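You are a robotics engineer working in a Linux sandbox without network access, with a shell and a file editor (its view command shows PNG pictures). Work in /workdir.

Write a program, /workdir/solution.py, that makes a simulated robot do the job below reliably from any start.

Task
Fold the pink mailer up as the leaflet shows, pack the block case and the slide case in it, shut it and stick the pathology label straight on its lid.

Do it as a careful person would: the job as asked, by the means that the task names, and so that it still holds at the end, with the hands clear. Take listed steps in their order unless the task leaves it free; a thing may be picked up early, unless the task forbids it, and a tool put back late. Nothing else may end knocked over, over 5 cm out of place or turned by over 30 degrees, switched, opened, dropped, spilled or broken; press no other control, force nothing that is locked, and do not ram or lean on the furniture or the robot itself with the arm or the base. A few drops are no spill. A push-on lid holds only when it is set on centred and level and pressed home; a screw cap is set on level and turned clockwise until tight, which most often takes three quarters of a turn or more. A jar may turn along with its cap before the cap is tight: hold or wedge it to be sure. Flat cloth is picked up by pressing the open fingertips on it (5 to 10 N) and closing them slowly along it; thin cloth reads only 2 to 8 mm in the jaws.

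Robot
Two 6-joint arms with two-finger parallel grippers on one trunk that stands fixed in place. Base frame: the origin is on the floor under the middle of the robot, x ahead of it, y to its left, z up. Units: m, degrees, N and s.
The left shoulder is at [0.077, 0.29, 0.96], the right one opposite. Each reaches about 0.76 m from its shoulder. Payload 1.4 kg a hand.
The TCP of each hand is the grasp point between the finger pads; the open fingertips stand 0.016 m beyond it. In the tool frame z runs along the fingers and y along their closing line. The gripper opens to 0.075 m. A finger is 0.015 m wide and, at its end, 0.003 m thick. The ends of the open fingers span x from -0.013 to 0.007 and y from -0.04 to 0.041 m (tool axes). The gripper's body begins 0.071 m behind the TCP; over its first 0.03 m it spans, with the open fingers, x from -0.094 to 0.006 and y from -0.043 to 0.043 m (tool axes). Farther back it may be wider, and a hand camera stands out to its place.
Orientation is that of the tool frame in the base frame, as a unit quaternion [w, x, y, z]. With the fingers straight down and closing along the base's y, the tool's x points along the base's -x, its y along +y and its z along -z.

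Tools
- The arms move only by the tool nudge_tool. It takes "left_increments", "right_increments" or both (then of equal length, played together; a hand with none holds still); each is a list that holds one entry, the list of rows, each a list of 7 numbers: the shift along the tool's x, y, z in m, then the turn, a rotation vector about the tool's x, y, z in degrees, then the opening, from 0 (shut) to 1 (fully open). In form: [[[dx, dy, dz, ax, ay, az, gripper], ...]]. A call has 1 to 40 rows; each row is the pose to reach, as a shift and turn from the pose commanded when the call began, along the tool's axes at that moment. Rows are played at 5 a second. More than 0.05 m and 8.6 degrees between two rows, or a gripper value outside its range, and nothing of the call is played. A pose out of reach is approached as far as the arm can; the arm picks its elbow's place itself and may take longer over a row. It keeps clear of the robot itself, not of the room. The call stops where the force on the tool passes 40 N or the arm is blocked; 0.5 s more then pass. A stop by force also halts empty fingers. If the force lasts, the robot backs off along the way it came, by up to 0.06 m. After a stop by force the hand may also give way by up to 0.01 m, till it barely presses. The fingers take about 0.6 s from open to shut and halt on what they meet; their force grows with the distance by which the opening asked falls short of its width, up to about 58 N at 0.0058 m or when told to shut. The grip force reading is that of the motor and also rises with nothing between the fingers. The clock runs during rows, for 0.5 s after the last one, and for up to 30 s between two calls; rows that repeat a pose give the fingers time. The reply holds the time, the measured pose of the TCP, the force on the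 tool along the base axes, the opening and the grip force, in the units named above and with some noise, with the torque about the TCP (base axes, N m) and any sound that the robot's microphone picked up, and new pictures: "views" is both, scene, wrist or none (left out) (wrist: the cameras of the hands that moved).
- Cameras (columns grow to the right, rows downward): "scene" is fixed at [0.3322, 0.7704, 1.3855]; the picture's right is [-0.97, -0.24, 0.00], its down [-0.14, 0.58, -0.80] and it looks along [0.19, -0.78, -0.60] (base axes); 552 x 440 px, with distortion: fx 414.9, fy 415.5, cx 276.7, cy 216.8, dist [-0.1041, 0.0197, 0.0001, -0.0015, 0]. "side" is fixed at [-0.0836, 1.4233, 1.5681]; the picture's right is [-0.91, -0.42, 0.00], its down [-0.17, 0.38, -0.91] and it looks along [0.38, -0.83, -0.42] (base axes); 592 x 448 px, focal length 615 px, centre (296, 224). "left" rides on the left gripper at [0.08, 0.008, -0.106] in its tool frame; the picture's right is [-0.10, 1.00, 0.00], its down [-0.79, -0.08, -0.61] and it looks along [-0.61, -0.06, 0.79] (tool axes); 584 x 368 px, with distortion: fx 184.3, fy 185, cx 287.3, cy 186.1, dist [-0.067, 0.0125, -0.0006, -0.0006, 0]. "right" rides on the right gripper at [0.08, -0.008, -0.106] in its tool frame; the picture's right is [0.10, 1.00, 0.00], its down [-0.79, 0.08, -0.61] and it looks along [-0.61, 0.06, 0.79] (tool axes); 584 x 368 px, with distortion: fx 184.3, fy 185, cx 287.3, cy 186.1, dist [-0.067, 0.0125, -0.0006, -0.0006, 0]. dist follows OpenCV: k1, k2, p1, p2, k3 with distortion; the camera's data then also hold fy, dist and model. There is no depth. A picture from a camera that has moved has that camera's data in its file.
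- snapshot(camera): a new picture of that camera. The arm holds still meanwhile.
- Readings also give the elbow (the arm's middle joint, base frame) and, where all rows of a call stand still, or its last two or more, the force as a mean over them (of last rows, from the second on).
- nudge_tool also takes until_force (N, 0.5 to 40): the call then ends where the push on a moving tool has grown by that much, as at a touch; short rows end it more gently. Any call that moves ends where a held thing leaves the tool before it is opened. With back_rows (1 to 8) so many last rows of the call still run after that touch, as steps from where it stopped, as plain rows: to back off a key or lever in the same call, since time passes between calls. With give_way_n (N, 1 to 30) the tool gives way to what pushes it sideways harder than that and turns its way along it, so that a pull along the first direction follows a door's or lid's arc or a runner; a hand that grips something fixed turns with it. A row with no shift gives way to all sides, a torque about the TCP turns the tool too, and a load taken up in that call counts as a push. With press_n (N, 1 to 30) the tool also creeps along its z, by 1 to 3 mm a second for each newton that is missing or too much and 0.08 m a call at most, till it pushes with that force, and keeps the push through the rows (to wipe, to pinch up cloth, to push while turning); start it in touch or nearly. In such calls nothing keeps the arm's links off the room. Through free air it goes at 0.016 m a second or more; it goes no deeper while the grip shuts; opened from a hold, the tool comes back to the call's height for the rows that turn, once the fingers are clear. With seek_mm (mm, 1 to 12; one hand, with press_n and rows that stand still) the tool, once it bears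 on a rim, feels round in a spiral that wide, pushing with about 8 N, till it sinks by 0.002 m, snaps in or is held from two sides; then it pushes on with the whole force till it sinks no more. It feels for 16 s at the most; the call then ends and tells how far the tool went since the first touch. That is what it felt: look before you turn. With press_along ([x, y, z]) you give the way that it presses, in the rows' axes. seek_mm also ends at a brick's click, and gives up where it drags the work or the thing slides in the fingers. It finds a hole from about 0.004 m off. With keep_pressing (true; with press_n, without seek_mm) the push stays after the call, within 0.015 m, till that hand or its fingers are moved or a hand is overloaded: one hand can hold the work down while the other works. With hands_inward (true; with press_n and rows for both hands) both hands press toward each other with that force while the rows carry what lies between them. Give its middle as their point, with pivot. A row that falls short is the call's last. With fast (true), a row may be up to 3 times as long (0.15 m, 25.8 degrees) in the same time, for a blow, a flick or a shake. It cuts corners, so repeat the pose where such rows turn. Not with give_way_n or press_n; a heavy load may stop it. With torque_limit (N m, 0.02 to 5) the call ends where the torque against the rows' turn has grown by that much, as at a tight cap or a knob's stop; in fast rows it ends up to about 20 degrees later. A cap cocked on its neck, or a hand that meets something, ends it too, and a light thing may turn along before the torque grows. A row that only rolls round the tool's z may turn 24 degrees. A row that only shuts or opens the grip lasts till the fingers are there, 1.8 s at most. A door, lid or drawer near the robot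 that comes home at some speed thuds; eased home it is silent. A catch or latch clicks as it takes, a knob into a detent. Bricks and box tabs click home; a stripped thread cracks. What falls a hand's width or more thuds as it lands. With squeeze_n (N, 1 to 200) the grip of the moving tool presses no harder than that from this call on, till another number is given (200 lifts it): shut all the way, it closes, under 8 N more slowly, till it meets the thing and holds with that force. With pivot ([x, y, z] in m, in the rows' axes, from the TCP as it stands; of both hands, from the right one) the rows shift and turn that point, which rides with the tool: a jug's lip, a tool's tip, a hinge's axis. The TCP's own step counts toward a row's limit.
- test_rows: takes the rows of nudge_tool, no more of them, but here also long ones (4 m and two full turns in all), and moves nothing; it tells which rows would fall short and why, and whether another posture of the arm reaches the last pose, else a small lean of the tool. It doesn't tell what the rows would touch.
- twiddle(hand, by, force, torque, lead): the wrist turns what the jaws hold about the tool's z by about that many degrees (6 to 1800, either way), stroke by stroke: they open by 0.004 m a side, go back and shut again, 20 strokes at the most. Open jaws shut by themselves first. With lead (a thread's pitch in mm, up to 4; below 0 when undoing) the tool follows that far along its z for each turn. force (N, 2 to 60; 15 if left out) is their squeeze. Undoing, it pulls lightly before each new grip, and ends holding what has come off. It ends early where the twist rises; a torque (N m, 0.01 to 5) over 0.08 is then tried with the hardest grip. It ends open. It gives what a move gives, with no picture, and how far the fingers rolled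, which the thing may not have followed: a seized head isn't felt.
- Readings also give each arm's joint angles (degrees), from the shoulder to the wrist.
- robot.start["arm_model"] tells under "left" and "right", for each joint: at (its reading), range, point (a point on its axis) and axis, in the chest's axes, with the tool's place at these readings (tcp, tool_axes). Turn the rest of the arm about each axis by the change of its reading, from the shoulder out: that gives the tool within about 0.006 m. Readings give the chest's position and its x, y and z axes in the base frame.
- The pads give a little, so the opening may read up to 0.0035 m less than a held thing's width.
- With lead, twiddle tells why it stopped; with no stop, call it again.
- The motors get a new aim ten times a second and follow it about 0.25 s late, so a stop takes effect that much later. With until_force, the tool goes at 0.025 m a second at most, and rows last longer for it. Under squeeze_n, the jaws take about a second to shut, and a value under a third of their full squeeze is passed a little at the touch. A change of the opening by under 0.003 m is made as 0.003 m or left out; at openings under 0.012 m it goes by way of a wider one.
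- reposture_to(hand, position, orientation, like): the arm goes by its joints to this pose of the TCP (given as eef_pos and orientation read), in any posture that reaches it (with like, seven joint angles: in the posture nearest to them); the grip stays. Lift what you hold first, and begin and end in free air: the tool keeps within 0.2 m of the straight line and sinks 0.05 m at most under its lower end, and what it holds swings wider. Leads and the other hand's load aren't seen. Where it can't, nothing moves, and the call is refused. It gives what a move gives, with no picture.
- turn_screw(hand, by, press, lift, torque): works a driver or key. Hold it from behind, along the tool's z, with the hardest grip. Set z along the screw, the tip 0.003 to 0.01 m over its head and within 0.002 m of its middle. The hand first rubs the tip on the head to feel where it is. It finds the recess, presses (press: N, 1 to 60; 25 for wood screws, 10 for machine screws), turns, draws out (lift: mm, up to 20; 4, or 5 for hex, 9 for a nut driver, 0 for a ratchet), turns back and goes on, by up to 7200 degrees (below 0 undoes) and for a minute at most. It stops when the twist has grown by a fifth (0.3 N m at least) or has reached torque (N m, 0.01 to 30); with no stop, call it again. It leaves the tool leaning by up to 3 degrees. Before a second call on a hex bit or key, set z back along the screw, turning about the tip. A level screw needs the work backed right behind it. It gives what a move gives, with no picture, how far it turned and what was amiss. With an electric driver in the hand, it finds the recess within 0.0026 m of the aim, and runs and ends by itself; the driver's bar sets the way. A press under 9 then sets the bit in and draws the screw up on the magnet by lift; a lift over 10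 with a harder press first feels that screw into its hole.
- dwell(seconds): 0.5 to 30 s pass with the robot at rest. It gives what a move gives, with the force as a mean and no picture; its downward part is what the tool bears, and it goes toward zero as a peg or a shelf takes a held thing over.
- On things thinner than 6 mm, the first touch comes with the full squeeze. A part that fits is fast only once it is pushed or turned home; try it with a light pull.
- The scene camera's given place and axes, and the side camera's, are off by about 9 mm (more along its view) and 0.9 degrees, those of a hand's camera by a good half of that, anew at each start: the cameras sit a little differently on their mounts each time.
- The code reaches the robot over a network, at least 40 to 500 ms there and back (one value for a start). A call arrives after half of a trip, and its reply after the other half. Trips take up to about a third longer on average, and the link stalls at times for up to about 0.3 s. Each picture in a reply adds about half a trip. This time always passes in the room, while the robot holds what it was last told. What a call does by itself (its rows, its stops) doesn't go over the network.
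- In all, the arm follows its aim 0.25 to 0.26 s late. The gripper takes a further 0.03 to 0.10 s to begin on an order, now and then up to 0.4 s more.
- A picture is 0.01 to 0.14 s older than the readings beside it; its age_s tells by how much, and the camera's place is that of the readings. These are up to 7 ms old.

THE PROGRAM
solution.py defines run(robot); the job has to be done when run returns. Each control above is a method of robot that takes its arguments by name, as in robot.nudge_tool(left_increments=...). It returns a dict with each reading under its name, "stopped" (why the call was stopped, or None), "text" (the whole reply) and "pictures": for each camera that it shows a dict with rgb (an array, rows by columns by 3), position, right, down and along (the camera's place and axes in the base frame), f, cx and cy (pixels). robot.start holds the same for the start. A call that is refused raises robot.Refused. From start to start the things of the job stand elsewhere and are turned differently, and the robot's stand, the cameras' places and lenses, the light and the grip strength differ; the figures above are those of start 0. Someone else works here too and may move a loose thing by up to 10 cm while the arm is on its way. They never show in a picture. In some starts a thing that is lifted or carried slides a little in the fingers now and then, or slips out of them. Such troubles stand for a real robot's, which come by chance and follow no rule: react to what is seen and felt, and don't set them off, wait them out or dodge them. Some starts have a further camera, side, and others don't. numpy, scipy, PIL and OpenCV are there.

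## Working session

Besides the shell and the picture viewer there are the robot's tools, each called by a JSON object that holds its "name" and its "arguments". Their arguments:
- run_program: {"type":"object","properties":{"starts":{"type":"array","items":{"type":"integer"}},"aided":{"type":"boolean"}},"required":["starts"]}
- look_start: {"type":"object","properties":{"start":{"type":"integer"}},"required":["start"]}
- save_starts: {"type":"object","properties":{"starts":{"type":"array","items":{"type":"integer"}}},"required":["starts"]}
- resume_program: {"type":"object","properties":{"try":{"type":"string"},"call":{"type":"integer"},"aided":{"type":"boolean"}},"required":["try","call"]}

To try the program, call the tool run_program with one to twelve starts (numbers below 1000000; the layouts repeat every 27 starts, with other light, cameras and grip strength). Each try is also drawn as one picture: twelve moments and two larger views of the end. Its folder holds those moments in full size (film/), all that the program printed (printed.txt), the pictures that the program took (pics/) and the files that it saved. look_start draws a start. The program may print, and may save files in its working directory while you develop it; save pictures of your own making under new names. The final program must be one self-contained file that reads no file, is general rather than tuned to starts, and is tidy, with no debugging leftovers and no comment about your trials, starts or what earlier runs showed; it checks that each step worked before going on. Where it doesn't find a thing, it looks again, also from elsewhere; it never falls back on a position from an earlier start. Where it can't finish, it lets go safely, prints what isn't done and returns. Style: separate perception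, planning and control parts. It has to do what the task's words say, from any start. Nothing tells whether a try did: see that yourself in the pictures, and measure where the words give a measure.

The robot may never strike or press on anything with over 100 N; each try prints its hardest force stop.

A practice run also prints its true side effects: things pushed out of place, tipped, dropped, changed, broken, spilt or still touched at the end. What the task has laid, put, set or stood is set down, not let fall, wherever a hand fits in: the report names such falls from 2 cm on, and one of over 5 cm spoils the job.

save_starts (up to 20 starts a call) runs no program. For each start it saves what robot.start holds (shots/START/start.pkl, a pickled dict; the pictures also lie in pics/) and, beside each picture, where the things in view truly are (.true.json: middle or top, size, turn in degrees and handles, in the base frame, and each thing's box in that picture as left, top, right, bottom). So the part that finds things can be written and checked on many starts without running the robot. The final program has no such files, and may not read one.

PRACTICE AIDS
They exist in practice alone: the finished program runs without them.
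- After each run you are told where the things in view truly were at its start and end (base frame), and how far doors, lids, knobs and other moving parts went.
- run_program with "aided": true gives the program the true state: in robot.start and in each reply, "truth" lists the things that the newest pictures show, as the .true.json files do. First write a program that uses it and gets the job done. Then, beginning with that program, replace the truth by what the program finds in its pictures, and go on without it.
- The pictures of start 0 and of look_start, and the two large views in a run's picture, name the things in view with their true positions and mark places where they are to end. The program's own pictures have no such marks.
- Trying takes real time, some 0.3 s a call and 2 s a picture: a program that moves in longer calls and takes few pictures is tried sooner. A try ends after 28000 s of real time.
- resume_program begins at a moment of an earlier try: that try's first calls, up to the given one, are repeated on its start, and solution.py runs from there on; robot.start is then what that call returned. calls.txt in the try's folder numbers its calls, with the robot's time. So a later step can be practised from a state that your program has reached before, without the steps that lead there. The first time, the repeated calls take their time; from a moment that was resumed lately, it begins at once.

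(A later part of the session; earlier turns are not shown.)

{"name": "run_program", "arguments": {"starts": [90,94,102,103,105,101,86,63,98,104,106,89], "aided": true}}

```text
start 90: the program ran to its end; ended at 1256 s after 503 calls; force stops 0; side effects: none; picture: runs/085_start90/film.png
truly, at the start (base frame, m): pink mailer middle [0.484, 0.245, 0.741], turned -58.0 degrees; block case middle [0.637, -0.127, 0.758], turned -98.0 degrees; pink mailer inside top [0.488, 0.247, 0.743], turned -58.0 degrees; slide case middle [0.565, -0.117, 0.757], turned -98.0 degrees; pathology label middle [0.736, -0.141, 0.823], turned -98.0 degrees; pink mailer front wall middle [0.414, 0.201, 0.741], turned to 0.0 degrees (shut 90.0, open 0.0); pink mailer left front ear middle [0.361, 0.289, 0.741], turned to -0.0 degrees (shut 90.0, open 0.0); pink mailer right front ear middle [0.469, 0.115, 0.741], turned to -0.0 degrees (shut 90.0, open 0.0); pink mailer left outer wall middle [0.424, 0.343, 0.741], turned to -0.0 degrees (shut 90.0, open 0.0); pink mailer left wall top middle [0.405, 0.372, 0.741], turned to -0.0 degrees (shut 90.0, open 0.0); pink mailer right outer wall middle [0.545, 0.147, 0.741], turned to -0.0 degrees (shut 90.0, open 0.0); pink mailer left inner wall middle [0.387, 0.401, 0.741], turned to -0.0 degrees (shut 90.0, open 0.0); pink mailer right wall top middle [0.563, 0.118, 0.741], turned to -0.0 degrees (shut 90.0, open 0.0); pink mailer back wall middle [0.555, 0.289, 0.741], turned to -0.0 degrees (shut 90.0, open 0.0); pink mailer left back ear middle [0.499, 0.375, 0.741], turned to 0.0 degrees (shut 90.0, open 0.0); pink mailer right inner wall middle [0.581, 0.089, 0.741], turned to -0.0 degrees (shut 90.0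, open 0.0)
truly, at the end (base frame, m): pink mailer middle [0.448, 0.027, 0.741], turned -91.0 degrees; block case middle [0.458, 0.002, 0.753], turned -176.0 degrees; pink mailer inside top [0.452, 0.027, 0.743], turned -91.0 degrees; slide case middle [0.451, 0.054, 0.752], turned -179.0 degrees; pathology label middle [0.448, 0.012, 0.804], turned -92.0 degrees; pink mailer left wall top middle [0.45, 0.108, 0.805], turned to 81.8 degrees (shut 90.0, open 0.0); pink mailer left front ear middle [0.42, 0.108, 0.772], turned to 89.5 degrees (shut 90.0, open 0.0); pink mailer left outer wall middle [0.45, 0.111, 0.773], turned to 89.6 degrees (shut 90.0, open 0.0); pink mailer left inner wall middle [0.45, 0.104, 0.775], turned to 97.4 degrees (shut 90.0, open 0.0); pink mailer left lid wing middle [0.451, 0.095, 0.78], turned to 101.5 degrees (shut 90.0, open 0.0); pink mailer left back ear middle [0.478, 0.107, 0.771], turned to 89.5 degrees (shut 90.0, open 0.0); pink mailer front wall middle [0.396, 0.028, 0.773], turned to 89.2 degrees (shut 90.0, open 0.0); pink mailer tuck flap middle [0.399, 0.028, 0.772], turned to 88.1 degrees (shut 90.0, open 0.0); pink mailer lid middle [0.449, 0.027, 0.802], turned to 91.5 degrees (shut 90.0, open 0.0); pink mailer right wall top middle [0.447, -0.053, 0.805], turned to 81.5 degrees (shut 90.0, open 0.0); pink mailer right front ear middle [0.418, -0.052, 0.772], turned to 89.5 degrees (shut 90.0, open 0.0)
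truly, parts that move: pink mailer front wall turns from 90 (shut) to 0 (open) degrees: 0 at the start, 0 to 145.1 on the way, 89.2 at the end; pink mailer left front ear turns from 90 (shut) to 0 (open) degrees: -0 at the start, -24.9 to 157.1 on the way, 89.5 at the end; pink mailer right front ear turns from 90 (shut) to 0 (open) degrees: -0 at the start, -24.1 to 160.3 on the way, 89.5 at the end; pink mailer left outer wall turns from 90 (shut) to 0 (open) degrees: -0 at the start, -0 to 90.4 on the way, 89.6 at the end; pink mailer left wall top turns from 90 (shut) to 0 (open) degrees: -0 at the start, -0 to 99 on the way, 81.8 at the end; pink mailer right outer wall turns from 90 (shut) to 0 (open) degrees: -0 at the start, -0 to 90.7 on the way, 89.6 at the end; pink mailer left inner wall turns from 90 (shut) to 0 (open) degrees: -0 at the start, -0 to 110.8 on the way, 97.4 at the end; pink mailer right wall top turns from 90 (shut) to 0 (open) degrees: -0 at the start, -0.8 to 96.8 on the way, 81.5 at the end

start 94: the program ran to its end; ended at 986 s after 436 calls; force stops 0; side effects: none; picture: runs/085_start94/film.png
truly, at the start (base frame, m): pink mailer middle [0.445, 0.091, 0.741], turned -153.0 degrees; block case middle [0.542, -0.276, 0.758], turned -93.0 degrees; pink mailer inside top [0.447, 0.088, 0.743], turned -153.0 degrees; slide case middle [0.47, -0.272, 0.757], turned -93.0 degrees; pathology label middle [0.643, -0.282, 0.823], turned -93.0 degrees; pink mailer right inner wall middle [0.281, 0.007, 0.741], turned to -0.0 degrees (shut 90.0, open 0.0); pink mailer right wall top middle [0.311, 0.023, 0.741], turned to -0.0 degrees (shut 90.0, open 0.0); pink mailer right outer wall middle [0.342, 0.039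, 0.741], turned to -0.0 degrees (shut 90.0, open 0.0); pink mailer right front ear middle [0.316, 0.117, 0.741], turned to -0.0 degrees (shut 90.0, open 0.0); pink mailer right back ear middle [0.391, -0.028, 0.741], turned to 0.0 degrees (shut 90.0, open 0.0); pink mailer front wall middle [0.407, 0.165, 0.741], turned to 0.0 degrees (shut 90.0, open 0.0); pink mailer back wall middle [0.483, 0.017, 0.741], turned to -0.0 degrees (shut 90.0, open 0.0); pink mailer right lid wing middle [0.435, -0.098, 0.741], turned to 0.0 degrees (shut 90.0, open 0.0); pink mailer lid middle [0.52, -0.055, 0.741], turned to -0.0 degrees (shut 90.0, open 0.0); pink mailer left front ear middle [0.499, 0.211, 0.741], turned to -0.0 degrees (shut 90.0, open 0.0); pink mailer left outer wall middle [0.547, 0.144, 0.741], turned to -0.0 degrees (shut 90.0, open 0.0)
truly, at the end (base frame, m): pink mailer middle [0.435, 0.035, 0.741], turned -90.0 degrees; block case middle [0.441, 0.005, 0.753], turned -180.0 degrees; pink mailer inside top [0.439, 0.035, 0.743], turned -90.0 degrees; slide case middle [0.442, 0.061, 0.752], turned -179.0 degrees; pathology label middle [0.433, 0.01, 0.804], turned -91.0 degrees; pink mailer left wall top middle [0.435, 0.115, 0.805], turned to 79.6 degrees (shut 90.0, open 0.0); pink mailer left front ear middle [0.406, 0.115, 0.772], turned to 89.5 degrees (shut 90.0, open 0.0); pink mailer left outer wall middle [0.435, 0.118, 0.773], turned to 89.6 degrees (shut 90.0, open 0.0); pink mailer left inner wall middle [0.435, 0.111, 0.775], turned to 99.7 degrees (shut 90.0, open 0.0); pink mailer left lid wing middle [0.437, 0.103, 0.78], turned to 100.4 degrees (shut 90.0, open 0.0); pink mailer left back ear middle [0.463, 0.115, 0.771], turned to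 89.5 degrees (shut 90.0, open 0.0); dispatch board middle [0.592, -0.279, 0.744], turned -93.0 degrees; pink mailer right wall top middle [0.436, -0.045, 0.805], turned to 81.2 degrees (shut 90.0, open 0.0); pink mailer front wall middle [0.383, 0.035, 0.773], turned to 89.2 degrees (shut 90.0, open 0.0); pink mailer right front ear middle [0.406, -0.045, 0.772], turned to 89.5 degrees (shut 90.0, open 0.0); pink mailer tuck flap middle [0.386, 0.035, 0.772], turned to 88.1 degrees (shut 90.0, open 0.0)
truly, parts that move: pink mailer right inner wall turns from 90 (shut) to 0 (open) degrees: -0 at the start, -0 to 111.2 on the way, 98 at the end; pink mailer right wall top turns from 90 (shut) to 0 (open) degrees: -0 at the start, -0 to 92.7 on the way, 81.2 at the end; pink mailer right outer wall turns from 90 (shut) to 0 (open) degrees: -0 at the start, -0 to 90.5 on the way, 89.6 at the end; pink mailer right front ear turns from 90 (shut) to 0 (open) degrees: -0 at the start, -25.6 to 160.4 on the way, 89.5 at the end; pink mailer right back ear turns from 90 (shut) to 0 (open) degrees: 0 at the start, 0 to 164.7 on the way, 89.5 at the end; pink mailer front wall turns from 90 (shut) to 0 (open) degrees: 0 at the start, 0 to 145.7 on the way, 89.2 at the end; pink mailer back wall turns from 90 (shut) to 0 (open) degrees: -0 at the start, -0 to 91.2 on the way, 91.2 at the end; pink mailer right lid wing turns from 90 (shut) to 0 (open) degrees: 0 at the start, 0 to 172 on the way, 100.4 at the end

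start 102: the program ran to its end; ended at 1206 s after 530 calls; force stops 0; side effects: none; picture: runs/085_start102/film.png
truly, at the start (base frame, m): pink mailer middle [0.395, 0.099, 0.741], turned -76.0 degrees; block case middle [0.528, -0.238, 0.758], turned -86.0 degrees; pink mailer inside top [0.399, 0.1, 0.743], turned -76.0 degrees; slide case middle [0.456, -0.243, 0.757], turned -86.0 degrees; pathology label middle [0.628, -0.232, 0.823], turned -86.0 degrees; pink mailer front wall middle [0.315, 0.078, 0.741], turned to 0.0 degrees (shut 90.0, open 0.0); pink mailer right front ear middle [0.341, -0.021, 0.741], turned to -0.0 degrees (shut 90.0, open 0.0); pink mailer left front ear middle [0.29, 0.178, 0.741], turned to -0.0 degrees (shut 90.0, open 0.0); pink mailer right inner wall middle [0.44, -0.079, 0.741], turned to -0.0 degrees (shut 90.0, open 0.0); pink mailer right outer wall middle [0.423, -0.013, 0.741], turned to -0.0 degrees (shut 90.0, open 0.0); pink mailer right wall top middle [0.432, -0.047, 0.741], turned to -0.0 degrees (shut 90.0, open 0.0); pink mailer left outer wall middle [0.366, 0.21, 0.741], turned to -0.0 degrees (shut 90.0, open 0.0); pink mailer left wall top middle [0.357, 0.244, 0.741], turned to -0.0 degrees (shut 90.0, open 0.0); pink mailer back wall middle [0.475, 0.119, 0.741], turned to -0.0 degrees (shut 90.0, open 0.0); pink mailer right back ear middle [0.499, 0.02, 0.741], turned to 0.0 degrees (shut 90.0, open 0.0); dispatch board middle [0.577, -0.235, 0.744], turned -86.0 degrees
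truly, at the end (base frame, m): pink mailer middle [0.429, 0.031, 0.741], turned -91.0 degrees; block case middle [0.432, 0.004, 0.753], turned 178.0 degrees; pink mailer inside top [0.433, 0.031, 0.743], turned -91.0 degrees; slide case middle [0.435, 0.061, 0.752], turned 180.0 degrees; pathology label middle [0.432, 0.013, 0.804], turned -92.0 degrees; pink mailer left wall top middle [0.43, 0.111, 0.805], turned to 80.6 degrees (shut 90.0, open 0.0); pink mailer left front ear middle [0.401, 0.112, 0.772], turned to 89.5 degrees (shut 90.0, open 0.0); pink mailer left outer wall middle [0.43, 0.114, 0.773], turned to 89.6 degrees (shut 90.0, open 0.0); pink mailer left inner wall middle [0.43, 0.107, 0.775], turned to 98.6 degrees (shut 90.0, open 0.0); pink mailer left lid wing middle [0.432, 0.099, 0.78], turned to 100.1 degrees (shut 90.0, open 0.0); pink mailer left back ear middle [0.459, 0.111, 0.771], turned to 89.5 degrees (shut 90.0, open 0.0); pink mailer right wall top middle [0.427, -0.049, 0.805], turned to 80.6 degrees (shut 90.0, open 0.0); dispatch board middle [0.577, -0.235, 0.744], turned -86.0 degrees; pink mailer right front ear middle [0.398, -0.049, 0.772], turned to 89.5 degrees (shut 90.0, open 0.0); pink mailer right outer wall middle [0.427, -0.053, 0.773], turned to 89.6 degrees (shut 90.0, open 0.0); pink mailer right inner wall middle [0.427, -0.045, 0.775], turned to 98.7 degrees (shut 90.0, open 0.0)
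truly, parts that move: pink mailer front wall turns from 90 (shut) to 0 (open) degrees: 0 at the start, 0 to 145.7 on the way, 89.2 at the end; pink mailer right front ear turns from 90 (shut) to 0 (open) degrees: -0 at the start, -25.6 to 158.6 on the way, 89.5 at the end; pink mailer left front ear turns from 90 (shut) to 0 (open) degrees: -0 at the start, -27.2 to 159 on the way, 89.5 at the end; pink mailer right inner wall turns from 90 (shut) to 0 (open) degrees: -0 at the start, -0.4 to 100.8 on the way, 98.7 at the end; pink mailer right outer wall turns from 90 (shut) to 0 (open) degrees: -0 at the start, -0.1 to 90.5 on the way, 89.6 at the end; pink mailer right wall top turns from 90 (shut) to 0 (open) degrees: -0 at the start, -0.4 to 99 on the way, 80.6 at the end; pink mailer left outer wall turns from 90 (shut) to 0 (open) degrees: -0 at the start, -0 to 90.4 on the way, 89.6 at the end; pink mailer left wall top turns from 90 (shut) to 0 (open) degrees: -0 at the start, -0.1 to 98.2 on the way, 80.6 at the end

start 103: the program ran to its end; ended at 1048 s after 490 calls; force stops 0; side effects: none; picture: runs/085_start103/film.png
truly, at the start (base frame, m): pink mailer middle [0.371, 0.142, 0.741], turned -62.0 degrees; block case middle [0.481, -0.243, 0.758], turned -96.0 degrees; pink mailer inside top [0.374, 0.143, 0.743], turned -62.0 degrees; slide case middle [0.409, -0.235, 0.757], turned -96.0 degrees; pathology label middle [0.581, -0.254, 0.823], turned -96.0 degrees; pink mailer front wall middle [0.298, 0.103, 0.741], turned to 0.0 degrees (shut 90.0, open 0.0); pink mailer right front ear middle [0.346, 0.013, 0.741], turned to -0.0 degrees (shut 90.0, open 0.0); pink mailer left front ear middle [0.251, 0.194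, 0.741], turned to -0.0 degrees (shut 90.0, open 0.0); pink mailer right outer wall middle [0.424, 0.04, 0.741], turned to -0.0 degrees (shut 90.0, open 0.0); pink mailer right wall top middle [0.441, 0.009, 0.741], turned to -0.0 degrees (shut 90.0, open 0.0); pink mailer left outer wall middle [0.317, 0.243, 0.741], turned to -0.0 degrees (shut 90.0, open 0.0); pink mailer right inner wall middle [0.456, -0.021, 0.741], turned to -0.0 degrees (shut 90.0, open 0.0); pink mailer back wall middle [0.444, 0.18, 0.741], turned to -0.0 degrees (shut 90.0, open 0.0); pink mailer left wall top middle [0.301, 0.274, 0.741], turned to -0.0 degrees (shut 90.0, open 0.0); pink mailer right back ear middle [0.491, 0.089, 0.741], turned to 0.0 degrees (shut 90.0, open 0.0); pink mailer left inner wall middle [0.285, 0.304, 0.741], turned to -0.0 degrees (shut 90.0, open 0.0)
truly, at the end (base frame, m): pink mailer middle [0.41, 0.035, 0.741], turned -89.0 degrees; block case middle [0.417, 0.008, 0.753], turned -176.0 degrees; pink mailer inside top [0.414, 0.035, 0.743], turned -89.0 degrees; slide case middle [0.416, 0.063, 0.752], turned -177.0 degrees; pathology label middle [0.411, 0.016, 0.804], turned -91.0 degrees; pink mailer left wall top middle [0.408, 0.115, 0.805], turned to 83.3 degrees (shut 90.0, open 0.0); pink mailer left front ear middle [0.379, 0.114, 0.772], turned to 89.5 degrees (shut 90.0, open 0.0); pink mailer left outer wall middle [0.408, 0.118, 0.773], turned to 89.6 degrees (shut 90.0, open 0.0); pink mailer left inner wall middle [0.408, 0.111, 0.775], turned to 96.0 degrees (shut 90.0, open 0.0); pink mailer left lid wing middle [0.41, 0.102, 0.78], turned to 100.6 degrees (shut 90.0, open 0.0); pink mailer left back ear middle [0.437, 0.115,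 0.771], turned to 89.5 degrees (shut 90.0, open 0.0); dispatch board middle [0.531, -0.248, 0.744], turned -96.0 degrees; pink mailer right wall top middle [0.411, -0.046, 0.805], turned to 81.4 degrees (shut 90.0, open 0.0); pink mailer right front ear middle [0.382, -0.046, 0.772], turned to 89.5 degrees (shut 90.0, open 0.0); pink mailer lid middle [0.41, 0.035, 0.802], turned to 91.5 degrees (shut 90.0, open 0.0); pink mailer front wall middle [0.358, 0.034, 0.773], turned to 89.2 degrees (shut 90.0, open 0.0)
truly, parts that move: pink mailer front wall turns from 90 (shut) to 0 (open) degrees: 0 at the start, 0 to 146.8 on the way, 89.2 at the end; pink mailer right front ear turns from 90 (shut) to 0 (open) degrees: -0 at the start, -27.9 to 162.7 on the way, 89.5 at the end; pink mailer left front ear turns from 90 (shut) to 0 (open) degrees: -0 at the start, -28.3 to 158.1 on the way, 89.5 at the end; pink mailer right outer wall turns from 90 (shut) to 0 (open) degrees: -0 at the start, -0.2 to 90.6 on the way, 89.6 at the end; pink mailer right wall top turns from 90 (shut) to 0 (open) degrees: -0 at the start, -0 to 98.7 on the way, 81.4 at the end; pink mailer left outer wall turns from 90 (shut) to 0 (open) degrees: -0 at the start, -0 to 90.4 on the way, 89.6 at the end; pink mailer right inner wall turns from 90 (shut) to 0 (open) degrees: -0 at the start, -1.6 to 100.9 on the way, 97.8 at the end; pink mailer back wall turns from 90 (shut) to 0 (open) degrees: -0 at the start, -0 to 91.2 on the way, 91.2 at the end

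start 105: the program ran to its end; ended at 1022 s after 480 calls; force stops 0; side effects: none; picture: runs/085_start105/film.png
truly, at the start (base frame, m): pink mailer middle [0.487, 0.24, 0.741], turned -67.0 degrees; block case middle [0.583, -0.13, 0.758], turned -97.0 degrees; pink mailer inside top [0.491, 0.241, 0.743], turned -67.0 degrees; slide case middle [0.511, -0.121, 0.757], turned -97.0 degrees; pathology label middle [0.683, -0.141, 0.823], turned -97.0 degrees; pink mailer front wall middle [0.411, 0.208, 0.741], turned to 0.0 degrees (shut 90.0, open 0.0); pink mailer right front ear middle [0.452, 0.114, 0.741], turned to -0.0 degrees (shut 90.0, open 0.0); pink mailer left front ear middle [0.372, 0.303, 0.741], turned to -0.0 degrees (shut 90.0, open 0.0); pink mailer right outer wall middle [0.532, 0.134, 0.741], turned to -0.0 degrees (shut 90.0, open 0.0); pink mailer right wall top middle [0.545, 0.102, 0.741], turned to -0.0 degrees (shut 90.0, open 0.0); pink mailer left outer wall middle [0.443, 0.346, 0.741], turned to -0.0 degrees (shut 90.0, open 0.0); pink mailer right inner wall middle [0.559, 0.07, 0.741], turned to -0.0 degrees (shut 90.0, open 0.0); pink mailer left wall top middle [0.429, 0.378, 0.741], turned to -0.0 degrees (shut 90.0, open 0.0); pink mailer back wall middle [0.564, 0.272, 0.741], turned to -0.0 degrees (shut 90.0, open 0.0); pink mailer left inner wall middle [0.416, 0.409, 0.741], turned to -0.0 degrees (shut 90.0, open 0.0); pink mailer right back ear middle [0.602, 0.177, 0.741], turned to 0.0 degrees (shut 90.0, open 0.0)
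truly, at the end (base frame, m): pink mailer middle [0.428, 0.048, 0.741], turned -95.0 degrees; block case middle [0.433, 0.02, 0.753], turned 175.0 degrees; pink mailer inside top [0.432, 0.047, 0.743], turned -95.0 degrees; slide case middle [0.438, 0.075, 0.752], turned 176.0 degrees; pathology label middle [0.429, 0.029, 0.804], turned -96.0 degrees; pink mailer left wall top middle [0.436, 0.128, 0.805], turned to 85.1 degrees (shut 90.0, open 0.0); pink mailer left front ear middle [0.407, 0.13, 0.772], turned to 89.4 degrees (shut 90.0, open 0.0); pink mailer left outer wall middle [0.436, 0.131, 0.773], turned to 89.6 degrees (shut 90.0, open 0.0); pink mailer left inner wall middle [0.435, 0.124, 0.774], turned to 94.2 degrees (shut 90.0, open 0.0); pink mailer left lid wing middle [0.436, 0.115, 0.78], turned to 100.7 degrees (shut 90.0, open 0.0); pink mailer left back ear middle [0.464, 0.125, 0.771], turned to 89.5 degrees (shut 90.0, open 0.0); pink mailer right wall top middle [0.421, -0.032, 0.805], turned to 83.1 degrees (shut 90.0, open 0.0); pink mailer right front ear middle [0.392, -0.029, 0.772], turned to 89.5 degrees (shut 90.0, open 0.0); pink mailer right outer wall middle [0.42, -0.035, 0.773], turned to 89.6 degrees (shut 90.0, open 0.0); pink mailer front wall middle [0.377, 0.053, 0.773], turned to 89.2 degrees (shut 90.0, open 0.0); pink mailer right inner wall middle [0.421, -0.028, 0.775], turned to 96.2 degrees (shut 90.0, open 0.0)
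truly, parts that move: pink mailer front wall turns from 90 (shut) to 0 (open) degrees: 0 at the start, 0 to 146.4 on the way, 89.2 at the end; pink mailer right front ear turns from 90 (shut) to 0 (open) degrees: -0 at the start, -27.7 to 158.1 on the way, 89.5 at the end; pink mailer left front ear turns from 90 (shut) to 0 (open) degrees: -0 at the start, -27.9 to 158.8 on the way, 89.4 at the end; pink mailer right outer wall turns from 90 (shut) to 0 (open) degrees: -0 at the start, -0.5 to 90.5 on the way, 89.6 at the end; pink mailer right wall top turns from 90 (shut) to 0 (open) degrees: -0 at the start, -0.6 to 98.9 on the way, 83.1 at the end; pink mailer left outer wall turns from 90 (shut) to 0 (open) degrees: -0 at the start, -0 to 90.4 on the way, 89.6 at the end; pink mailer right inner wall turns from 90 (shut) to 0 (open) degrees: -0 at the start, -0.5 to 109.6 on the way, 96.2 at the end; pink mailer left wall top turns from 90 (shut) to 0 (open) degrees: -0 at the start, -0 to 98.1 on the way, 85.1 at the end

start 101: the program ran to its end; ended at 760 s after 309 calls; force stops 0; side effects: post box right dust is still touched; picture: runs/085_start101/film.png
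truly, at the start (base frame, m): pink mailer middle [0.389, 0.033, 0.741], turned -87.0 degrees; block case middle [0.563, -0.236, 0.758], turned -87.0 degrees; pink mailer inside top [0.393, 0.034, 0.743], turned -87.0 degrees; slide case middle [0.491, -0.24, 0.757], turned -87.0 degrees; pathology label middle [0.664, -0.231, 0.823], turned -87.0 degrees; pink mailer front wall middle [0.306, 0.029, 0.741], turned to 0.0 degrees (shut 90.0, open 0.0); pink mailer left front ear middle [0.303, 0.132, 0.741], turned to -0.0 degrees (shut 90.0, open 0.0); pink mailer left outer wall middle [0.384, 0.148, 0.741], turned to -0.0 degrees (shut 90.0, open 0.0); pink mailer left wall top middle [0.382, 0.183, 0.741], turned to -0.0 degrees (shut 90.0, open 0.0); pink mailer right front ear middle [0.312, -0.073, 0.741], turned to -0.0 degrees (shut 90.0, open 0.0); pink mailer left inner wall middle [0.38, 0.217, 0.741], turned to -0.0 degrees (shut 90.0, open 0.0); pink mailer right outer wall middle [0.395, -0.081, 0.741], turned to -0.0 degrees (shut 90.0, open 0.0); pink mailer left back ear middle [0.466, 0.14, 0.741], turned to 0.0 degrees (shut 90.0, open 0.0); pink mailer back wall middle [0.472, 0.037, 0.741], turned to -0.0 degrees (shut 90.0, open 0.0); pink mailer right wall top middle [0.396, -0.116, 0.741], turned to -0.0 degrees (shut 90.0, open 0.0); pink mailer right back ear middle [0.475, -0.065, 0.741], turned to 0.0 degrees (shut 90.0, open 0.0)
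truly, at the end (base frame, m): pink mailer middle [0.405, 0.052, 0.755], turned -85.0 degrees; block case middle [0.557, -0.161, 0.758], turned -85.0 degrees; pink mailer inside top [0.409, 0.052, 0.755], turned -85.0 degrees; slide case middle [0.491, -0.24, 0.757], turned -87.0 degrees; pathology label middle [0.664, -0.231, 0.823], turned -87.0 degrees; dispatch board middle [0.613, -0.233, 0.744], turned -87.0 degrees; pink mailer right lid wing middle [0.492, -0.036, 0.85], turned to 0.9 degrees (shut 90.0, open 0.0); label feeder middle [0.704, -0.229, 0.785], turned -87.0 degrees; pink mailer right back ear middle [0.448, -0.025, 0.776], turned to 89.5 degrees (shut 90.0, open 0.0); pink mailer right wall top middle [0.428, -0.026, 0.816], turned to 80.7 degrees (shut 90.0, open 0.0); pink mailer right outer wall middle [0.42, -0.031, 0.785], turned to 89.6 degrees (shut 90.0, open 0.0); pink mailer right inner wall middle [0.42, -0.023, 0.787], turned to 98.6 degrees (shut 90.0, open 0.0); pink mailer right front ear middle [0.392, -0.03, 0.791], turned to 89.5 degrees (shut 90.0, open 0.0); pink mailer lid middle [0.484, 0.059, 0.85], turned to -0.1 degrees (shut 90.0, open 0.0); pink mailer back wall middle [0.463, 0.057, 0.772], turned to 89.6 degrees (shut 90.0, open 0.0); pink mailer tuck flap middle [0.505, 0.061, 0.925], turned to 0.0 degrees (shut 90.0, open 0.0)
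truly, parts that move: pink mailer front wall turns from 90 (shut) to 0 (open) degrees: 0 at the start, 0 to 146.2 on the way, 89.6 at the end; pink mailer left front ear turns from 90 (shut) to 0 (open) degrees: -0 at the start, -27.7 to 159.3 on the way, 89.4 at the end; pink mailer left outer wall turns from 90 (shut) to 0 (open) degrees: -0 at the start, -0 to 90.4 on the way, 89.6 at the end; pink mailer left wall top turns from 90 (shut) to 0 (open) degrees: -0 at the start, -0 to 98.3 on the way, 82.9 at the end; pink mailer right front ear turns from 90 (shut) to 0 (open) degrees: -0 at the start, -27 to 159.3 on the way, 89.5 at the end; pink mailer left inner wall turns from 90 (shut) to 0 (open) degrees: -0 at the start, -0 to 110.7 on the way, 96.4 at the end; pink mailer right outer wall turns from 90 (shut) to 0 (open) degrees: -0 at the start, -0 to 90.5 on the way, 89.6 at the end; pink mailer left back ear turns from 90 (shut) to 0 (open) degrees: 0 at the start, 0 to 166.3 on the way, 89.5 at the end
Stopped: the mailer is not to be seen. Not done: packing the block case, packing the slide case, folding the tuck flap, folding the right wing, folding the left wing, shutting the lid, peeling the label off, laying the label on the lid, pressing the label down.

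start 86: the program ran to its end; ended at 933 s after 402 calls; force stops 0; side effects: none; picture: runs/085_start86/film.png
truly, at the start (base frame, m): pink mailer middle [0.383, -0.009, 0.741], turned -105.0 degrees; block case middle [0.532, -0.299, 0.758], turned -90.0 degrees; pink mailer inside top [0.387, -0.01, 0.743], turned -105.0 degrees; slide case middle [0.46, -0.299, 0.757], turned -90.0 degrees; pathology label middle [0.633, -0.298, 0.823], turned -90.0 degrees; pink mailer front wall middle [0.303, 0.013, 0.741], turned to 0.0 degrees (shut 90.0, open 0.0); pink mailer right front ear middle [0.277, -0.086, 0.741], turned to -0.0 degrees (shut 90.0, open 0.0); pink mailer left front ear middle [0.332, 0.112, 0.741], turned to -0.0 degrees (shut 90.0, open 0.0); pink mailer right outer wall middle [0.353, -0.12, 0.741], turned to -0.0 degrees (shut 90.0, open 0.0); pink mailer right inner wall middle [0.335, -0.186, 0.741], turned to -0.0 degrees (shut 90.0, open 0.0); pink mailer left outer wall middle [0.414, 0.102, 0.741], turned to -0.0 degrees (shut 90.0, open 0.0); pink mailer right wall top middle [0.344, -0.153, 0.741], turned to -0.0 degrees (shut 90.0, open 0.0); pink mailer back wall middle [0.463, -0.031, 0.741], turned to -0.0 degrees (shut 90.0, open 0.0); pink mailer left wall top middle [0.423, 0.136, 0.741], turned to -0.0 degrees (shut 90.0, open 0.0); pink mailer right back ear middle [0.435, -0.129, 0.741], turned to 0.0 degrees (shut 90.0, open 0.0); pink mailer left inner wall middle [0.432, 0.168, 0.741], turned to -0.0 degrees (shut 90.0, open 0.0)
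truly, at the end (base frame, m): pink mailer middle [0.419, 0.051, 0.741], turned -87.0 degrees; block case middle [0.427, 0.023, 0.753], turned -176.0 degrees; pink mailer inside top [0.423, 0.052, 0.743], turned -87.0 degrees; slide case middle [0.424, 0.079, 0.752], turned -177.0 degrees; pathology label middle [0.419, 0.026, 0.804], turned -88.0 degrees; pink mailer left wall top middle [0.415, 0.131, 0.805], turned to 81.9 degrees (shut 90.0, open 0.0); pink mailer left front ear middle [0.386, 0.13, 0.772], turned to 89.5 degrees (shut 90.0, open 0.0); pink mailer left outer wall middle [0.415, 0.135, 0.773], turned to 89.6 degrees (shut 90.0, open 0.0); pink mailer left inner wall middle [0.415, 0.128, 0.775], turned to 97.4 degrees (shut 90.0, open 0.0); pink mailer left lid wing middle [0.417, 0.119, 0.78], turned to 100.6 degrees (shut 90.0, open 0.0); pink mailer left back ear middle [0.443, 0.133, 0.771], turned to 89.5 degrees (shut 90.0, open 0.0); dispatch board middle [0.582, -0.298, 0.744], turned -90.0 degrees; pink mailer lid middle [0.419, 0.051, 0.802], turned to 91.5 degrees (shut 90.0, open 0.0); pink mailer front wall middle [0.367, 0.049, 0.773], turned to 89.2 degrees (shut 90.0, open 0.0); pink mailer tuck flap middle [0.37, 0.049, 0.772], turned to 88.1 degrees (shut 90.0, open 0.0); pink mailer right wall top middle [0.423, -0.029, 0.805], turned to 82.4 degrees (shut 90.0, open 0.0)
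truly, parts that move: pink mailer front wall turns from 90 (shut) to 0 (open) degrees: 0 at the start, 0 to 144.6 on the way, 89.2 at the end; pink mailer right front ear turns from 90 (shut) to 0 (open) degrees: -0 at the start, -22.5 to 159.9 on the way, 89.5 at the end; pink mailer left front ear turns from 90 (shut) to 0 (open) degrees: -0 at the start, -24.2 to 159.2 on the way, 89.5 at the end; pink mailer right outer wall turns from 90 (shut) to 0 (open) degrees: -0 at the start, -0.6 to 90.6 on the way, 89.6 at the end; pink mailer right inner wall turns from 90 (shut) to 0 (open) degrees: -0 at the start, -0 to 101 on the way, 96.9 at the end; pink mailer left outer wall turns from 90 (shut) to 0 (open) degrees: -0 at the start, -0 to 90.4 on the way, 89.6 at the end; pink mailer right wall top turns from 90 (shut) to 0 (open) degrees: -0 at the start, -0 to 98.4 on the way, 82.4 at the end; pink mailer back wall turns from 90 (shut) to 0 (open) degrees: -0 at the start, -0.2 to 91.2 on the way, 91.2 at the end

start 63: the program ran to its end; ended at 1027 s after 467 calls; force stops 0; side effects: none; picture: runs/085_start63/film.png
truly, at the start (base frame, m): pink mailer middle [0.484, 0.245, 0.741], turned -58.0 degrees; block case middle [0.637, -0.127, 0.758], turned -98.0 degrees; pink mailer inside top [0.488, 0.247, 0.743], turned -58.0 degrees; slide case middle [0.565, -0.117, 0.757], turned -98.0 degrees; pathology label middle [0.736, -0.141, 0.823], turned -98.0 degrees; pink mailer left front ear middle [0.361, 0.289, 0.741], turned to -0.0 degrees (shut 90.0, open 0.0); pink mailer front wall middle [0.414, 0.201, 0.741], turned to 0.0 degrees (shut 90.0, open 0.0); pink mailer left outer wall middle [0.424, 0.343, 0.741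], turned to -0.0 degrees (shut 90.0, open 0.0); pink mailer left wall top middle [0.405, 0.372, 0.741], turned to -0.0 degrees (shut 90.0, open 0.0); pink mailer right front ear middle [0.469, 0.115, 0.741], turned to -0.0 degrees (shut 90.0, open 0.0); pink mailer left inner wall middle [0.387, 0.401, 0.741], turned to -0.0 degrees (shut 90.0, open 0.0); pink mailer left back ear middle [0.499, 0.375, 0.741], turned to 0.0 degrees (shut 90.0, open 0.0); pink mailer right outer wall middle [0.545, 0.147, 0.741], turned to -0.0 degrees (shut 90.0, open 0.0); pink mailer back wall middle [0.555, 0.289, 0.741], turned to -0.0 degrees (shut 90.0, open 0.0); pink mailer right wall top middle [0.563, 0.118, 0.741], turned to -0.0 degrees (shut 90.0, open 0.0); pink mailer right back ear middle [0.607, 0.201, 0.741], turned to 0.0 degrees (shut 90.0, open 0.0)
truly, at the end (base frame, m): pink mailer middle [0.451, 0.021, 0.741], turned -90.0 degrees; block case middle [0.457, -0.007, 0.753], turned -178.0 degrees; pink mailer inside top [0.455, 0.021, 0.743], turned -90.0 degrees; slide case middle [0.456, 0.047, 0.752], turned -178.0 degrees; pathology label middle [0.452, -0.003, 0.804], turned -93.0 degrees; pink mailer left wall top middle [0.451, 0.102, 0.805], turned to 83.4 degrees (shut 90.0, open 0.0); pink mailer left front ear middle [0.422, 0.102, 0.772], turned to 89.5 degrees (shut 90.0, open 0.0); pink mailer left outer wall middle [0.451, 0.105, 0.773], turned to 89.6 degrees (shut 90.0, open 0.0); pink mailer left inner wall middle [0.451, 0.098, 0.775], turned to 95.9 degrees (shut 90.0, open 0.0); pink mailer left lid wing middle [0.453, 0.089, 0.78], turned to 100.5 degrees (shut 90.0, open 0.0); pink mailer left back ear middle [0.48, 0.101, 0.771],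 turned to 89.5 degrees (shut 90.0, open 0.0); pink mailer right wall top middle [0.45, -0.059, 0.805], turned to 81.7 degrees (shut 90.0, open 0.0); pink mailer right front ear middle [0.421, -0.059, 0.772], turned to 89.5 degrees (shut 90.0, open 0.0); pink mailer front wall middle [0.399, 0.022, 0.773], turned to 89.2 degrees (shut 90.0, open 0.0); pink mailer tuck flap middle [0.402, 0.022, 0.772], turned to 88.1 degrees (shut 90.0, open 0.0); pink mailer lid middle [0.451, 0.021, 0.802], turned to 91.5 degrees (shut 90.0, open 0.0)
truly, parts that move: pink mailer left front ear turns from 90 (shut) to 0 (open) degrees: -0 at the start, -24.9 to 155.3 on the way, 89.5 at the end; pink mailer front wall turns from 90 (shut) to 0 (open) degrees: 0 at the start, 0 to 145 on the way, 89.2 at the end; pink mailer left outer wall turns from 90 (shut) to 0 (open) degrees: -0 at the start, -0 to 90.4 on the way, 89.6 at the end; pink mailer left wall top turns from 90 (shut) to 0 (open) degrees: -0 at the start, -0 to 98.1 on the way, 83.4 at the end; pink mailer right front ear turns from 90 (shut) to 0 (open) degrees: -0 at the start, -23.7 to 162.3 on the way, 89.5 at the end; pink mailer left inner wall turns from 90 (shut) to 0 (open) degrees: -0 at the start, -0 to 98.9 on the way, 95.9 at the end; pink mailer left back ear turns from 90 (shut) to 0 (open) degrees: 0 at the start, 0 to 168.9 on the way, 89.5 at the end; pink mailer right outer wall turns from 90 (shut) to 0 (open) degrees: -0 at the start, -0.1 to 90.7 on the way, 89.6 at the end

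start 98: the program ran to its end; ended at 1073 s after 496 calls; force stops 0; side effects: none; picture: runs/085_start98/film.png
truly, at the start (base frame, m): pink mailer middle [0.415, -0.028, 0.741], turned 53.0 degrees; block case middle [0.54, -0.28, 0.758], turned -88.0 degrees; pink mailer inside top [0.412, -0.026, 0.743], turned 53.0 degrees; slide case middle [0.468, -0.281, 0.757], turned -88.0 degrees; pathology label middle [0.641, -0.277, 0.823], turned -88.0 degrees; pink mailer lid middle [0.284, 0.072, 0.741], turned to -0.0 degrees (shut 90.0, open 0.0); pink mailer left inner wall middle [0.303, -0.174, 0.741], turned to -0.0 degrees (shut 90.0, open 0.0); pink mailer left lid wing middle [0.227, -0.004, 0.741], turned to 0.0 degrees (shut 90.0, open 0.0); pink mailer tuck flap middle [0.223, 0.119, 0.741], turned to -0.0 degrees (shut 90.0, open 0.0); pink mailer left wall top middle [0.324, -0.147, 0.741], turned to -0.0 degrees (shut 90.0, open 0.0); pink mailer back wall middle [0.349, 0.022, 0.741], turned to -0.0 degrees (shut 90.0, open 0.0); pink mailer left outer wall middle [0.345, -0.12, 0.741], turned to -0.0 degrees (shut 90.0, open 0.0); pink mailer left back ear middle [0.288, -0.06, 0.741], turned to 0.0 degrees (shut 90.0, open 0.0); pink mailer left front ear middle [0.417, -0.159, 0.741], turned to -0.0 degrees (shut 90.0, open 0.0); pink mailer right lid wing middle [0.342, 0.147, 0.741], turned to 0.0 degrees (shut 90.0, open 0.0); pink mailer right back ear middle [0.412, 0.103, 0.741], turned to 0.0 degrees (shut 90.0, open 0.0)
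truly, at the end (base frame, m): pink mailer middle [0.43, 0.047, 0.741], turned -86.0 degrees; block case middle [0.442, 0.017, 0.753], turned -174.0 degrees; pink mailer inside top [0.434, 0.048, 0.743], turned -86.0 degrees; slide case middle [0.436, 0.071, 0.752], turned -175.0 degrees; pathology label middle [0.437, 0.024, 0.804], turned -85.0 degrees; pink mailer left wall top middle [0.425, 0.127, 0.805], turned to 81.0 degrees (shut 90.0, open 0.0); pink mailer left front ear middle [0.396, 0.125, 0.772], turned to 89.5 degrees (shut 90.0, open 0.0); pink mailer left outer wall middle [0.424, 0.131, 0.773], turned to 89.6 degrees (shut 90.0, open 0.0); pink mailer left inner wall middle [0.425, 0.124, 0.775], turned to 98.3 degrees (shut 90.0, open 0.0); pink mailer left lid wing middle [0.427, 0.115, 0.78], turned to 100.1 degrees (shut 90.0, open 0.0); pink mailer left back ear middle [0.453, 0.129, 0.771], turned to 89.5 degrees (shut 90.0, open 0.0); dispatch board middle [0.59, -0.278, 0.744], turned -88.0 degrees; pink mailer lid middle [0.431, 0.047, 0.802], turned to 91.5 degrees (shut 90.0, open 0.0); pink mailer front wall middle [0.378, 0.044, 0.773], turned to 89.2 degrees (shut 90.0, open 0.0); pink mailer tuck flap middle [0.381, 0.044, 0.772], turned to 88.1 degrees (shut 90.0, open 0.0); pink mailer right wall top middle [0.436, -0.033, 0.805], turned to 80.5 degrees (shut 90.0, open 0.0)
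truly, parts that move: pink mailer lid turns from 90 (shut) to 0 (open) degrees: -0 at the start, -7.6 to 91.5 on the way, 91.5 at the end; pink mailer left inner wall turns from 90 (shut) to 0 (open) degrees: -0 at the start, -0 to 111.2 on the way, 98.3 at the end; pink mailer left lid wing turns from 90 (shut) to 0 (open) degrees: 0 at the start, 0 to 172 on the way, 100.1 at the end; pink mailer tuck flap turns from 90 (shut) to 0 (open) degrees: -0 at the start, -0 to 115.3 on the way, 88.1 at the end; pink mailer left wall top turns from 90 (shut) to 0 (open) degrees: -0 at the start, -0 to 98.1 on the way, 81 at the end; pink mailer back wall turns from 90 (shut) to 0 (open) degrees: -0 at the start, -0 to 91.2 on the way, 91.2 at the end; pink mailer left outer wall turns from 90 (shut) to 0 (open) degrees: -0 at the start, -0 to 90.4 on the way, 89.6 at the end; pink mailer left back ear turns from 90 (shut) to 0 (open) degrees: 0 at the start, 0 to 172 on the way, 89.5 at the end

start 104: the program ran to its end; ended at 1105 s after 523 calls; force stops 0; side effects: none; picture: runs/085_start104/film.png
truly, at the start (base frame, m): pink mailer middle [0.454, 0.133, 0.741], turned -138.0 degrees; block case middle [0.527, -0.247, 0.758], turned -86.0 degrees; pink mailer inside top [0.456, 0.13, 0.743], turned -138.0 degrees; slide case middle [0.455, -0.252, 0.757], turned -86.0 degrees; pathology label middle [0.627, -0.241, 0.823], turned -86.0 degrees; pink mailer right inner wall middle [0.318, 0.009, 0.741], turned to -0.0 degrees (shut 90.0, open 0.0); pink mailer right wall top middle [0.343, 0.032, 0.741], turned to -0.0 degrees (shut 90.0, open 0.0); pink mailer right front ear middle [0.323, 0.124, 0.741], turned to -0.0 degrees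 (shut 90.0, open 0.0); pink mailer right outer wall middle [0.369, 0.055, 0.741], turned to -0.0 degrees (shut 90.0, open 0.0); pink mailer right back ear middle [0.433, 0.003, 0.741], turned to 0.0 degrees (shut 90.0, open 0.0); pink mailer front wall middle [0.398, 0.194, 0.741], turned to 0.0 degrees (shut 90.0, open 0.0); pink mailer back wall middle [0.51, 0.071, 0.741], turned to -0.0 degrees (shut 90.0, open 0.0); pink mailer right lid wing middle [0.494, -0.053, 0.741], turned to 0.0 degrees (shut 90.0, open 0.0); pink mailer left front ear middle [0.474, 0.262, 0.741], turned to -0.0 degrees (shut 90.0, open 0.0); pink mailer lid middle [0.565, 0.011, 0.741], turned to -0.0 degrees (shut 90.0, open 0.0); pink mailer left outer wall middle [0.538, 0.21, 0.741], turned to -0.0 degrees (shut 90.0, open 0.0)
truly, at the end (base frame, m): pink mailer middle [0.414, 0.036, 0.741], turned -91.0 degrees; block case middle [0.422, 0.009, 0.753], turned -180.0 degrees; pink mailer inside top [0.418, 0.036, 0.743], turned -91.0 degrees; slide case middle [0.421, 0.064, 0.752], turned -179.0 degrees; pathology label middle [0.415, 0.018, 0.804], turned -92.0 degrees; pink mailer left wall top middle [0.416, 0.116, 0.805], turned to 82.7 degrees (shut 90.0, open 0.0); pink mailer left front ear middle [0.387, 0.116, 0.772], turned to 89.5 degrees (shut 90.0, open 0.0); pink mailer left outer wall middle [0.416, 0.119, 0.773], turned to 89.6 degrees (shut 90.0, open 0.0); pink mailer left inner wall middle [0.416, 0.112, 0.775], turned to 96.6 degrees (shut 90.0, open 0.0); pink mailer left lid wing middle [0.417, 0.104, 0.78], turned to 100.0 degrees (shut 90.0, open 0.0); pink mailer left back ear middle [0.444, 0.115, 0.771], turned to 89.5 degrees (shut 90.0, open 0.0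); pink mailer right wall top middle [0.413, -0.045, 0.805], turned to 81.3 degrees (shut 90.0, open 0.0); dispatch board middle [0.577, -0.244, 0.744], turned -86.0 degrees; pink mailer right front ear middle [0.384, -0.044, 0.772], turned to 89.5 degrees (shut 90.0, open 0.0); pink mailer front wall middle [0.362, 0.037, 0.773], turned to 89.2 degrees (shut 90.0, open 0.0); pink mailer right outer wall middle [0.413, -0.048, 0.773], turned to 89.6 degrees (shut 90.0, open 0.0)
truly, parts that move: pink mailer right inner wall turns from 90 (shut) to 0 (open) degrees: -0 at the start, -0 to 100.1 on the way, 97.9 at the end; pink mailer right wall top turns from 90 (shut) to 0 (open) degrees: -0 at the start, -0.1 to 98.8 on the way, 81.3 at the end; pink mailer right front ear turns from 90 (shut) to 0 (open) degrees: -0 at the start, -27.9 to 158.6 on the way, 89.5 at the end; pink mailer right outer wall turns from 90 (shut) to 0 (open) degrees: -0 at the start, -0 to 90.5 on the way, 89.6 at the end; pink mailer right back ear turns from 90 (shut) to 0 (open) degrees: 0 at the start, -0.1 to 171 on the way, 89.5 at the end; pink mailer front wall turns from 90 (shut) to 0 (open) degrees: 0 at the start, 0 to 146.9 on the way, 89.2 at the end; pink mailer back wall turns from 90 (shut) to 0 (open) degrees: -0 at the start, -0.5 to 91.2 on the way, 91.2 at the end; pink mailer right lid wing turns from 90 (shut) to 0 (open) degrees: 0 at the start, 0 to 172 on the way, 100.9 at the end

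start 106: the program ran to its end; ended at 1025 s after 458 calls; force stops 1, the hardest at 40 N; side effects: none; picture: runs/085_start106/film.png
truly, at the start (base frame, m): pink mailer middle [0.371, 0.222, 0.741], turned -115.0 degrees; block case middle [0.528, -0.182, 0.758], turned -86.0 degrees; pink mailer inside top [0.374, 0.221, 0.743], turned -115.0 degrees; slide case middle [0.456, -0.187, 0.757], turned -86.0 degrees; pathology label middle [0.628, -0.176, 0.823], turned -86.0 degrees; pink mailer right front ear middle [0.254, 0.163, 0.741], turned to -0.0 degrees (shut 90.0, open 0.0); pink mailer right outer wall middle [0.323, 0.118, 0.741], turned to -0.0 degrees (shut 90.0, open 0.0); pink mailer right wall top middle [0.308, 0.086, 0.741], turned to -0.0 degrees (shut 90.0, open 0.0); pink mailer front wall middle [0.295, 0.257, 0.741], turned to 0.0 degrees (shut 90.0, open 0.0); pink mailer right inner wall middle [0.294, 0.055, 0.741], turned to -0.0 degrees (shut 90.0, open 0.0); pink mailer right back ear middle [0.402, 0.095, 0.741], turned to 0.0 degrees (shut 90.0, open 0.0); pink mailer back wall middle [0.446, 0.188, 0.741], turned to -0.0 degrees (shut 90.0, open 0.0); pink mailer left front ear middle [0.339, 0.35, 0.741], turned to -0.0 degrees (shut 90.0, open 0.0); pink mailer right lid wing middle [0.48, 0.068, 0.741], turned to 0.0 degrees (shut 90.0, open 0.0); pink mailer left outer wall middle [0.418, 0.327, 0.741], turned to -0.0 degrees (shut 90.0, open 0.0); pink mailer lid middle [0.52, 0.154, 0.741], turned to -0.0 degrees (shut 90.0, open 0.0)
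truly, at the end (base frame, m): pink mailer middle [0.406, 0.051, 0.741], turned -88.0 degrees; block case middle [0.413, 0.023, 0.753], turned -176.0 degrees; pink mailer inside top [0.41, 0.051, 0.743], turned -88.0 degrees; slide case middle [0.408, 0.081, 0.752], turned -174.0 degrees; pathology label middle [0.407, 0.035, 0.804], turned -92.0 degrees; pink mailer left wall top middle [0.404, 0.131, 0.805], turned to 81.0 degrees (shut 90.0, open 0.0); pink mailer left front ear middle [0.375, 0.13, 0.772], turned to 89.5 degrees (shut 90.0, open 0.0); pink mailer left outer wall middle [0.404, 0.135, 0.773], turned to 89.6 degrees (shut 90.0, open 0.0); pink mailer left inner wall middle [0.404, 0.127, 0.775], turned to 98.3 degrees (shut 90.0, open 0.0); pink mailer left lid wing middle [0.406, 0.119, 0.78], turned to 100.2 degrees (shut 90.0, open 0.0); pink mailer left back ear middle [0.432, 0.132, 0.771], turned to 89.5 degrees (shut 90.0, open 0.0); pink mailer lid middle [0.407, 0.051, 0.802], turned to 91.5 degrees (shut 90.0, open 0.0); pink mailer front wall middle [0.354, 0.049, 0.773], turned to 89.2 degrees (shut 90.0, open 0.0); pink mailer tuck flap middle [0.357, 0.05, 0.772], turned to 88.1 degrees (shut 90.0, open 0.0); pink mailer right wall top middle [0.409, -0.029, 0.805], turned to 81.8 degrees (shut 90.0, open 0.0); pink mailer right front ear middle [0.379, -0.03, 0.772], turned to 89.5 degrees (shut 90.0, open 0.0)
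truly, parts that move: pink mailer right front ear turns from 90 (shut) to 0 (open) degrees: -0 at the start, -26 to 160.3 on the way, 89.5 at the end; pink mailer right outer wall turns from 90 (shut) to 0 (open) degrees: -0 at the start, -0 to 90.6 on the way, 89.6 at the end; pink mailer right wall top turns from 90 (shut) to 0 (open) degrees: -0 at the start, -0 to 98.4 on the way, 81.8 at the end; pink mailer front wall turns from 90 (shut) to 0 (open) degrees: 0 at the start, 0 to 145.8 on the way, 89.2 at the end; pink mailer right inner wall turns from 90 (shut) to 0 (open) degrees: -0 at the start, -0 to 108.4 on the way, 97.5 at the end; pink mailer right back ear turns from 90 (shut) to 0 (open) degrees: 0 at the start, 0 to 168.7 on the way, 89.5 at the end; pink mailer back wall turns from 90 (shut) to 0 (open) degrees: -0 at the start, -0.2 to 91.2 on the way, 91.2 at the end; pink mailer left front ear turns from 90 (shut) to 0 (open) degrees: -0 at the start, -26.4 to 159.4 on the way, 89.5 at the end

start 89: the program ran to its end; ended at 1113 s after 501 calls; force stops 1, the hardest at 40 N; side effects: none; picture: runs/085_start89/film.png
truly, at the start (base frame, m): pink mailer middle [0.486, 0.223, 0.741], turned 144.0 degrees; block case middle [0.52, -0.16, 0.758], turned -90.0 degrees; pink mailer inside top [0.484, 0.22, 0.743], turned 144.0 degrees; slide case middle [0.448, -0.16, 0.757], turned -90.0 degrees; pathology label middle [0.621, -0.16, 0.823], turned -90.0 degrees; pink mailer right back ear middle [0.355, 0.218, 0.741], turned to 0.0 degrees (shut 90.0, open 0.0); pink mailer right lid wing middle [0.312, 0.147, 0.741], turned to 0.0 degrees (shut 90.0, open 0.0); pink mailer back wall middle [0.437, 0.156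, 0.741], turned to -0.0 degrees (shut 90.0, open 0.0); pink mailer right outer wall middle [0.393, 0.291, 0.741], turned to -0.0 degrees (shut 90.0, open 0.0); pink mailer right wall top middle [0.365, 0.312, 0.741], turned to -0.0 degrees (shut 90.0, open 0.0); pink mailer lid middle [0.389, 0.09, 0.741], turned to -0.0 degrees (shut 90.0, open 0.0); pink mailer right inner wall middle [0.338, 0.332, 0.741], turned to -0.0 degrees (shut 90.0, open 0.0); pink mailer tuck flap middle [0.343, 0.028, 0.741], turned to -0.0 degrees (shut 90.0, open 0.0); pink mailer right front ear middle [0.452, 0.349, 0.741], turned to -0.0 degrees (shut 90.0, open 0.0); pink mailer left back ear middle [0.52, 0.097, 0.741], turned to 0.0 degrees (shut 90.0, open 0.0); pink mailer left lid wing middle [0.465, 0.034, 0.741], turned to 0.0 degrees (shut 90.0, open 0.0)
truly, at the end (base frame, m): pink mailer middle [0.442, 0.035, 0.741], turned -90.0 degrees; block case middle [0.447, 0.008, 0.753], turned -180.0 degrees; pink mailer inside top [0.446, 0.035, 0.743], turned -90.0 degrees; slide case middle [0.448, 0.063, 0.752], turned -179.0 degrees; pathology label middle [0.445, 0.016, 0.804], turned -90.0 degrees; pink mailer left wall top middle [0.442, 0.116, 0.805], turned to 82.8 degrees (shut 90.0, open 0.0); pink mailer left front ear middle [0.413, 0.116, 0.772], turned to 89.5 degrees (shut 90.0, open 0.0); pink mailer left outer wall middle [0.442, 0.119, 0.773], turned to 89.6 degrees (shut 90.0, open 0.0); pink mailer left inner wall middle [0.442, 0.112, 0.775], turned to 96.5 degrees (shut 90.0, open 0.0); pink mailer left lid wing middle [0.444, 0.103, 0.78], turned to 100.0 degrees (shut 90.0, open 0.0); pink mailer left back ear middle [0.471, 0.115, 0.771], turned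 to 89.5 degrees (shut 90.0, open 0.0); pink mailer right wall top middle [0.442, -0.045, 0.805], turned to 80.2 degrees (shut 90.0, open 0.0); pink mailer right front ear middle [0.413, -0.045, 0.772], turned to 89.5 degrees (shut 90.0, open 0.0); pink mailer front wall middle [0.39, 0.036, 0.773], turned to 89.2 degrees (shut 90.0, open 0.0); pink mailer tuck flap middle [0.393, 0.036, 0.772], turned to 88.1 degrees (shut 90.0, open 0.0); pink mailer lid middle [0.443, 0.035, 0.802], turned to 91.5 degrees (shut 90.0, open 0.0)
truly, parts that move: pink mailer right back ear turns from 90 (shut) to 0 (open) degrees: 0 at the start, 0 to 167.4 on the way, 89.5 at the end; pink mailer right lid wing turns from 90 (shut) to 0 (open) degrees: 0 at the start, 0 to 172 on the way, 100.7 at the end; pink mailer back wall turns from 90 (shut) to 0 (open) degrees: -0 at the start, -0 to 91.2 on the way, 91.2 at the end; pink mailer right outer wall turns from 90 (shut) to 0 (open) degrees: -0 at the start, -0 to 90.6 on the way, 89.6 at the end; pink mailer right wall top turns from 90 (shut) to 0 (open) degrees: -0 at the start, -0.2 to 96.3 on the way, 80.2 at the end; pink mailer lid turns from 90 (shut) to 0 (open) degrees: -0 at the start, -8.5 to 91.5 on the way, 91.5 at the end; pink mailer right inner wall turns from 90 (shut) to 0 (open) degrees: -0 at the start, -0.1 to 100.4 on the way, 99 at the end; pink mailer tuck flap turns from 90 (shut) to 0 (open) degrees: -0 at the start, -2.1 to 115.3 on the way, 88.1 at the end
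```

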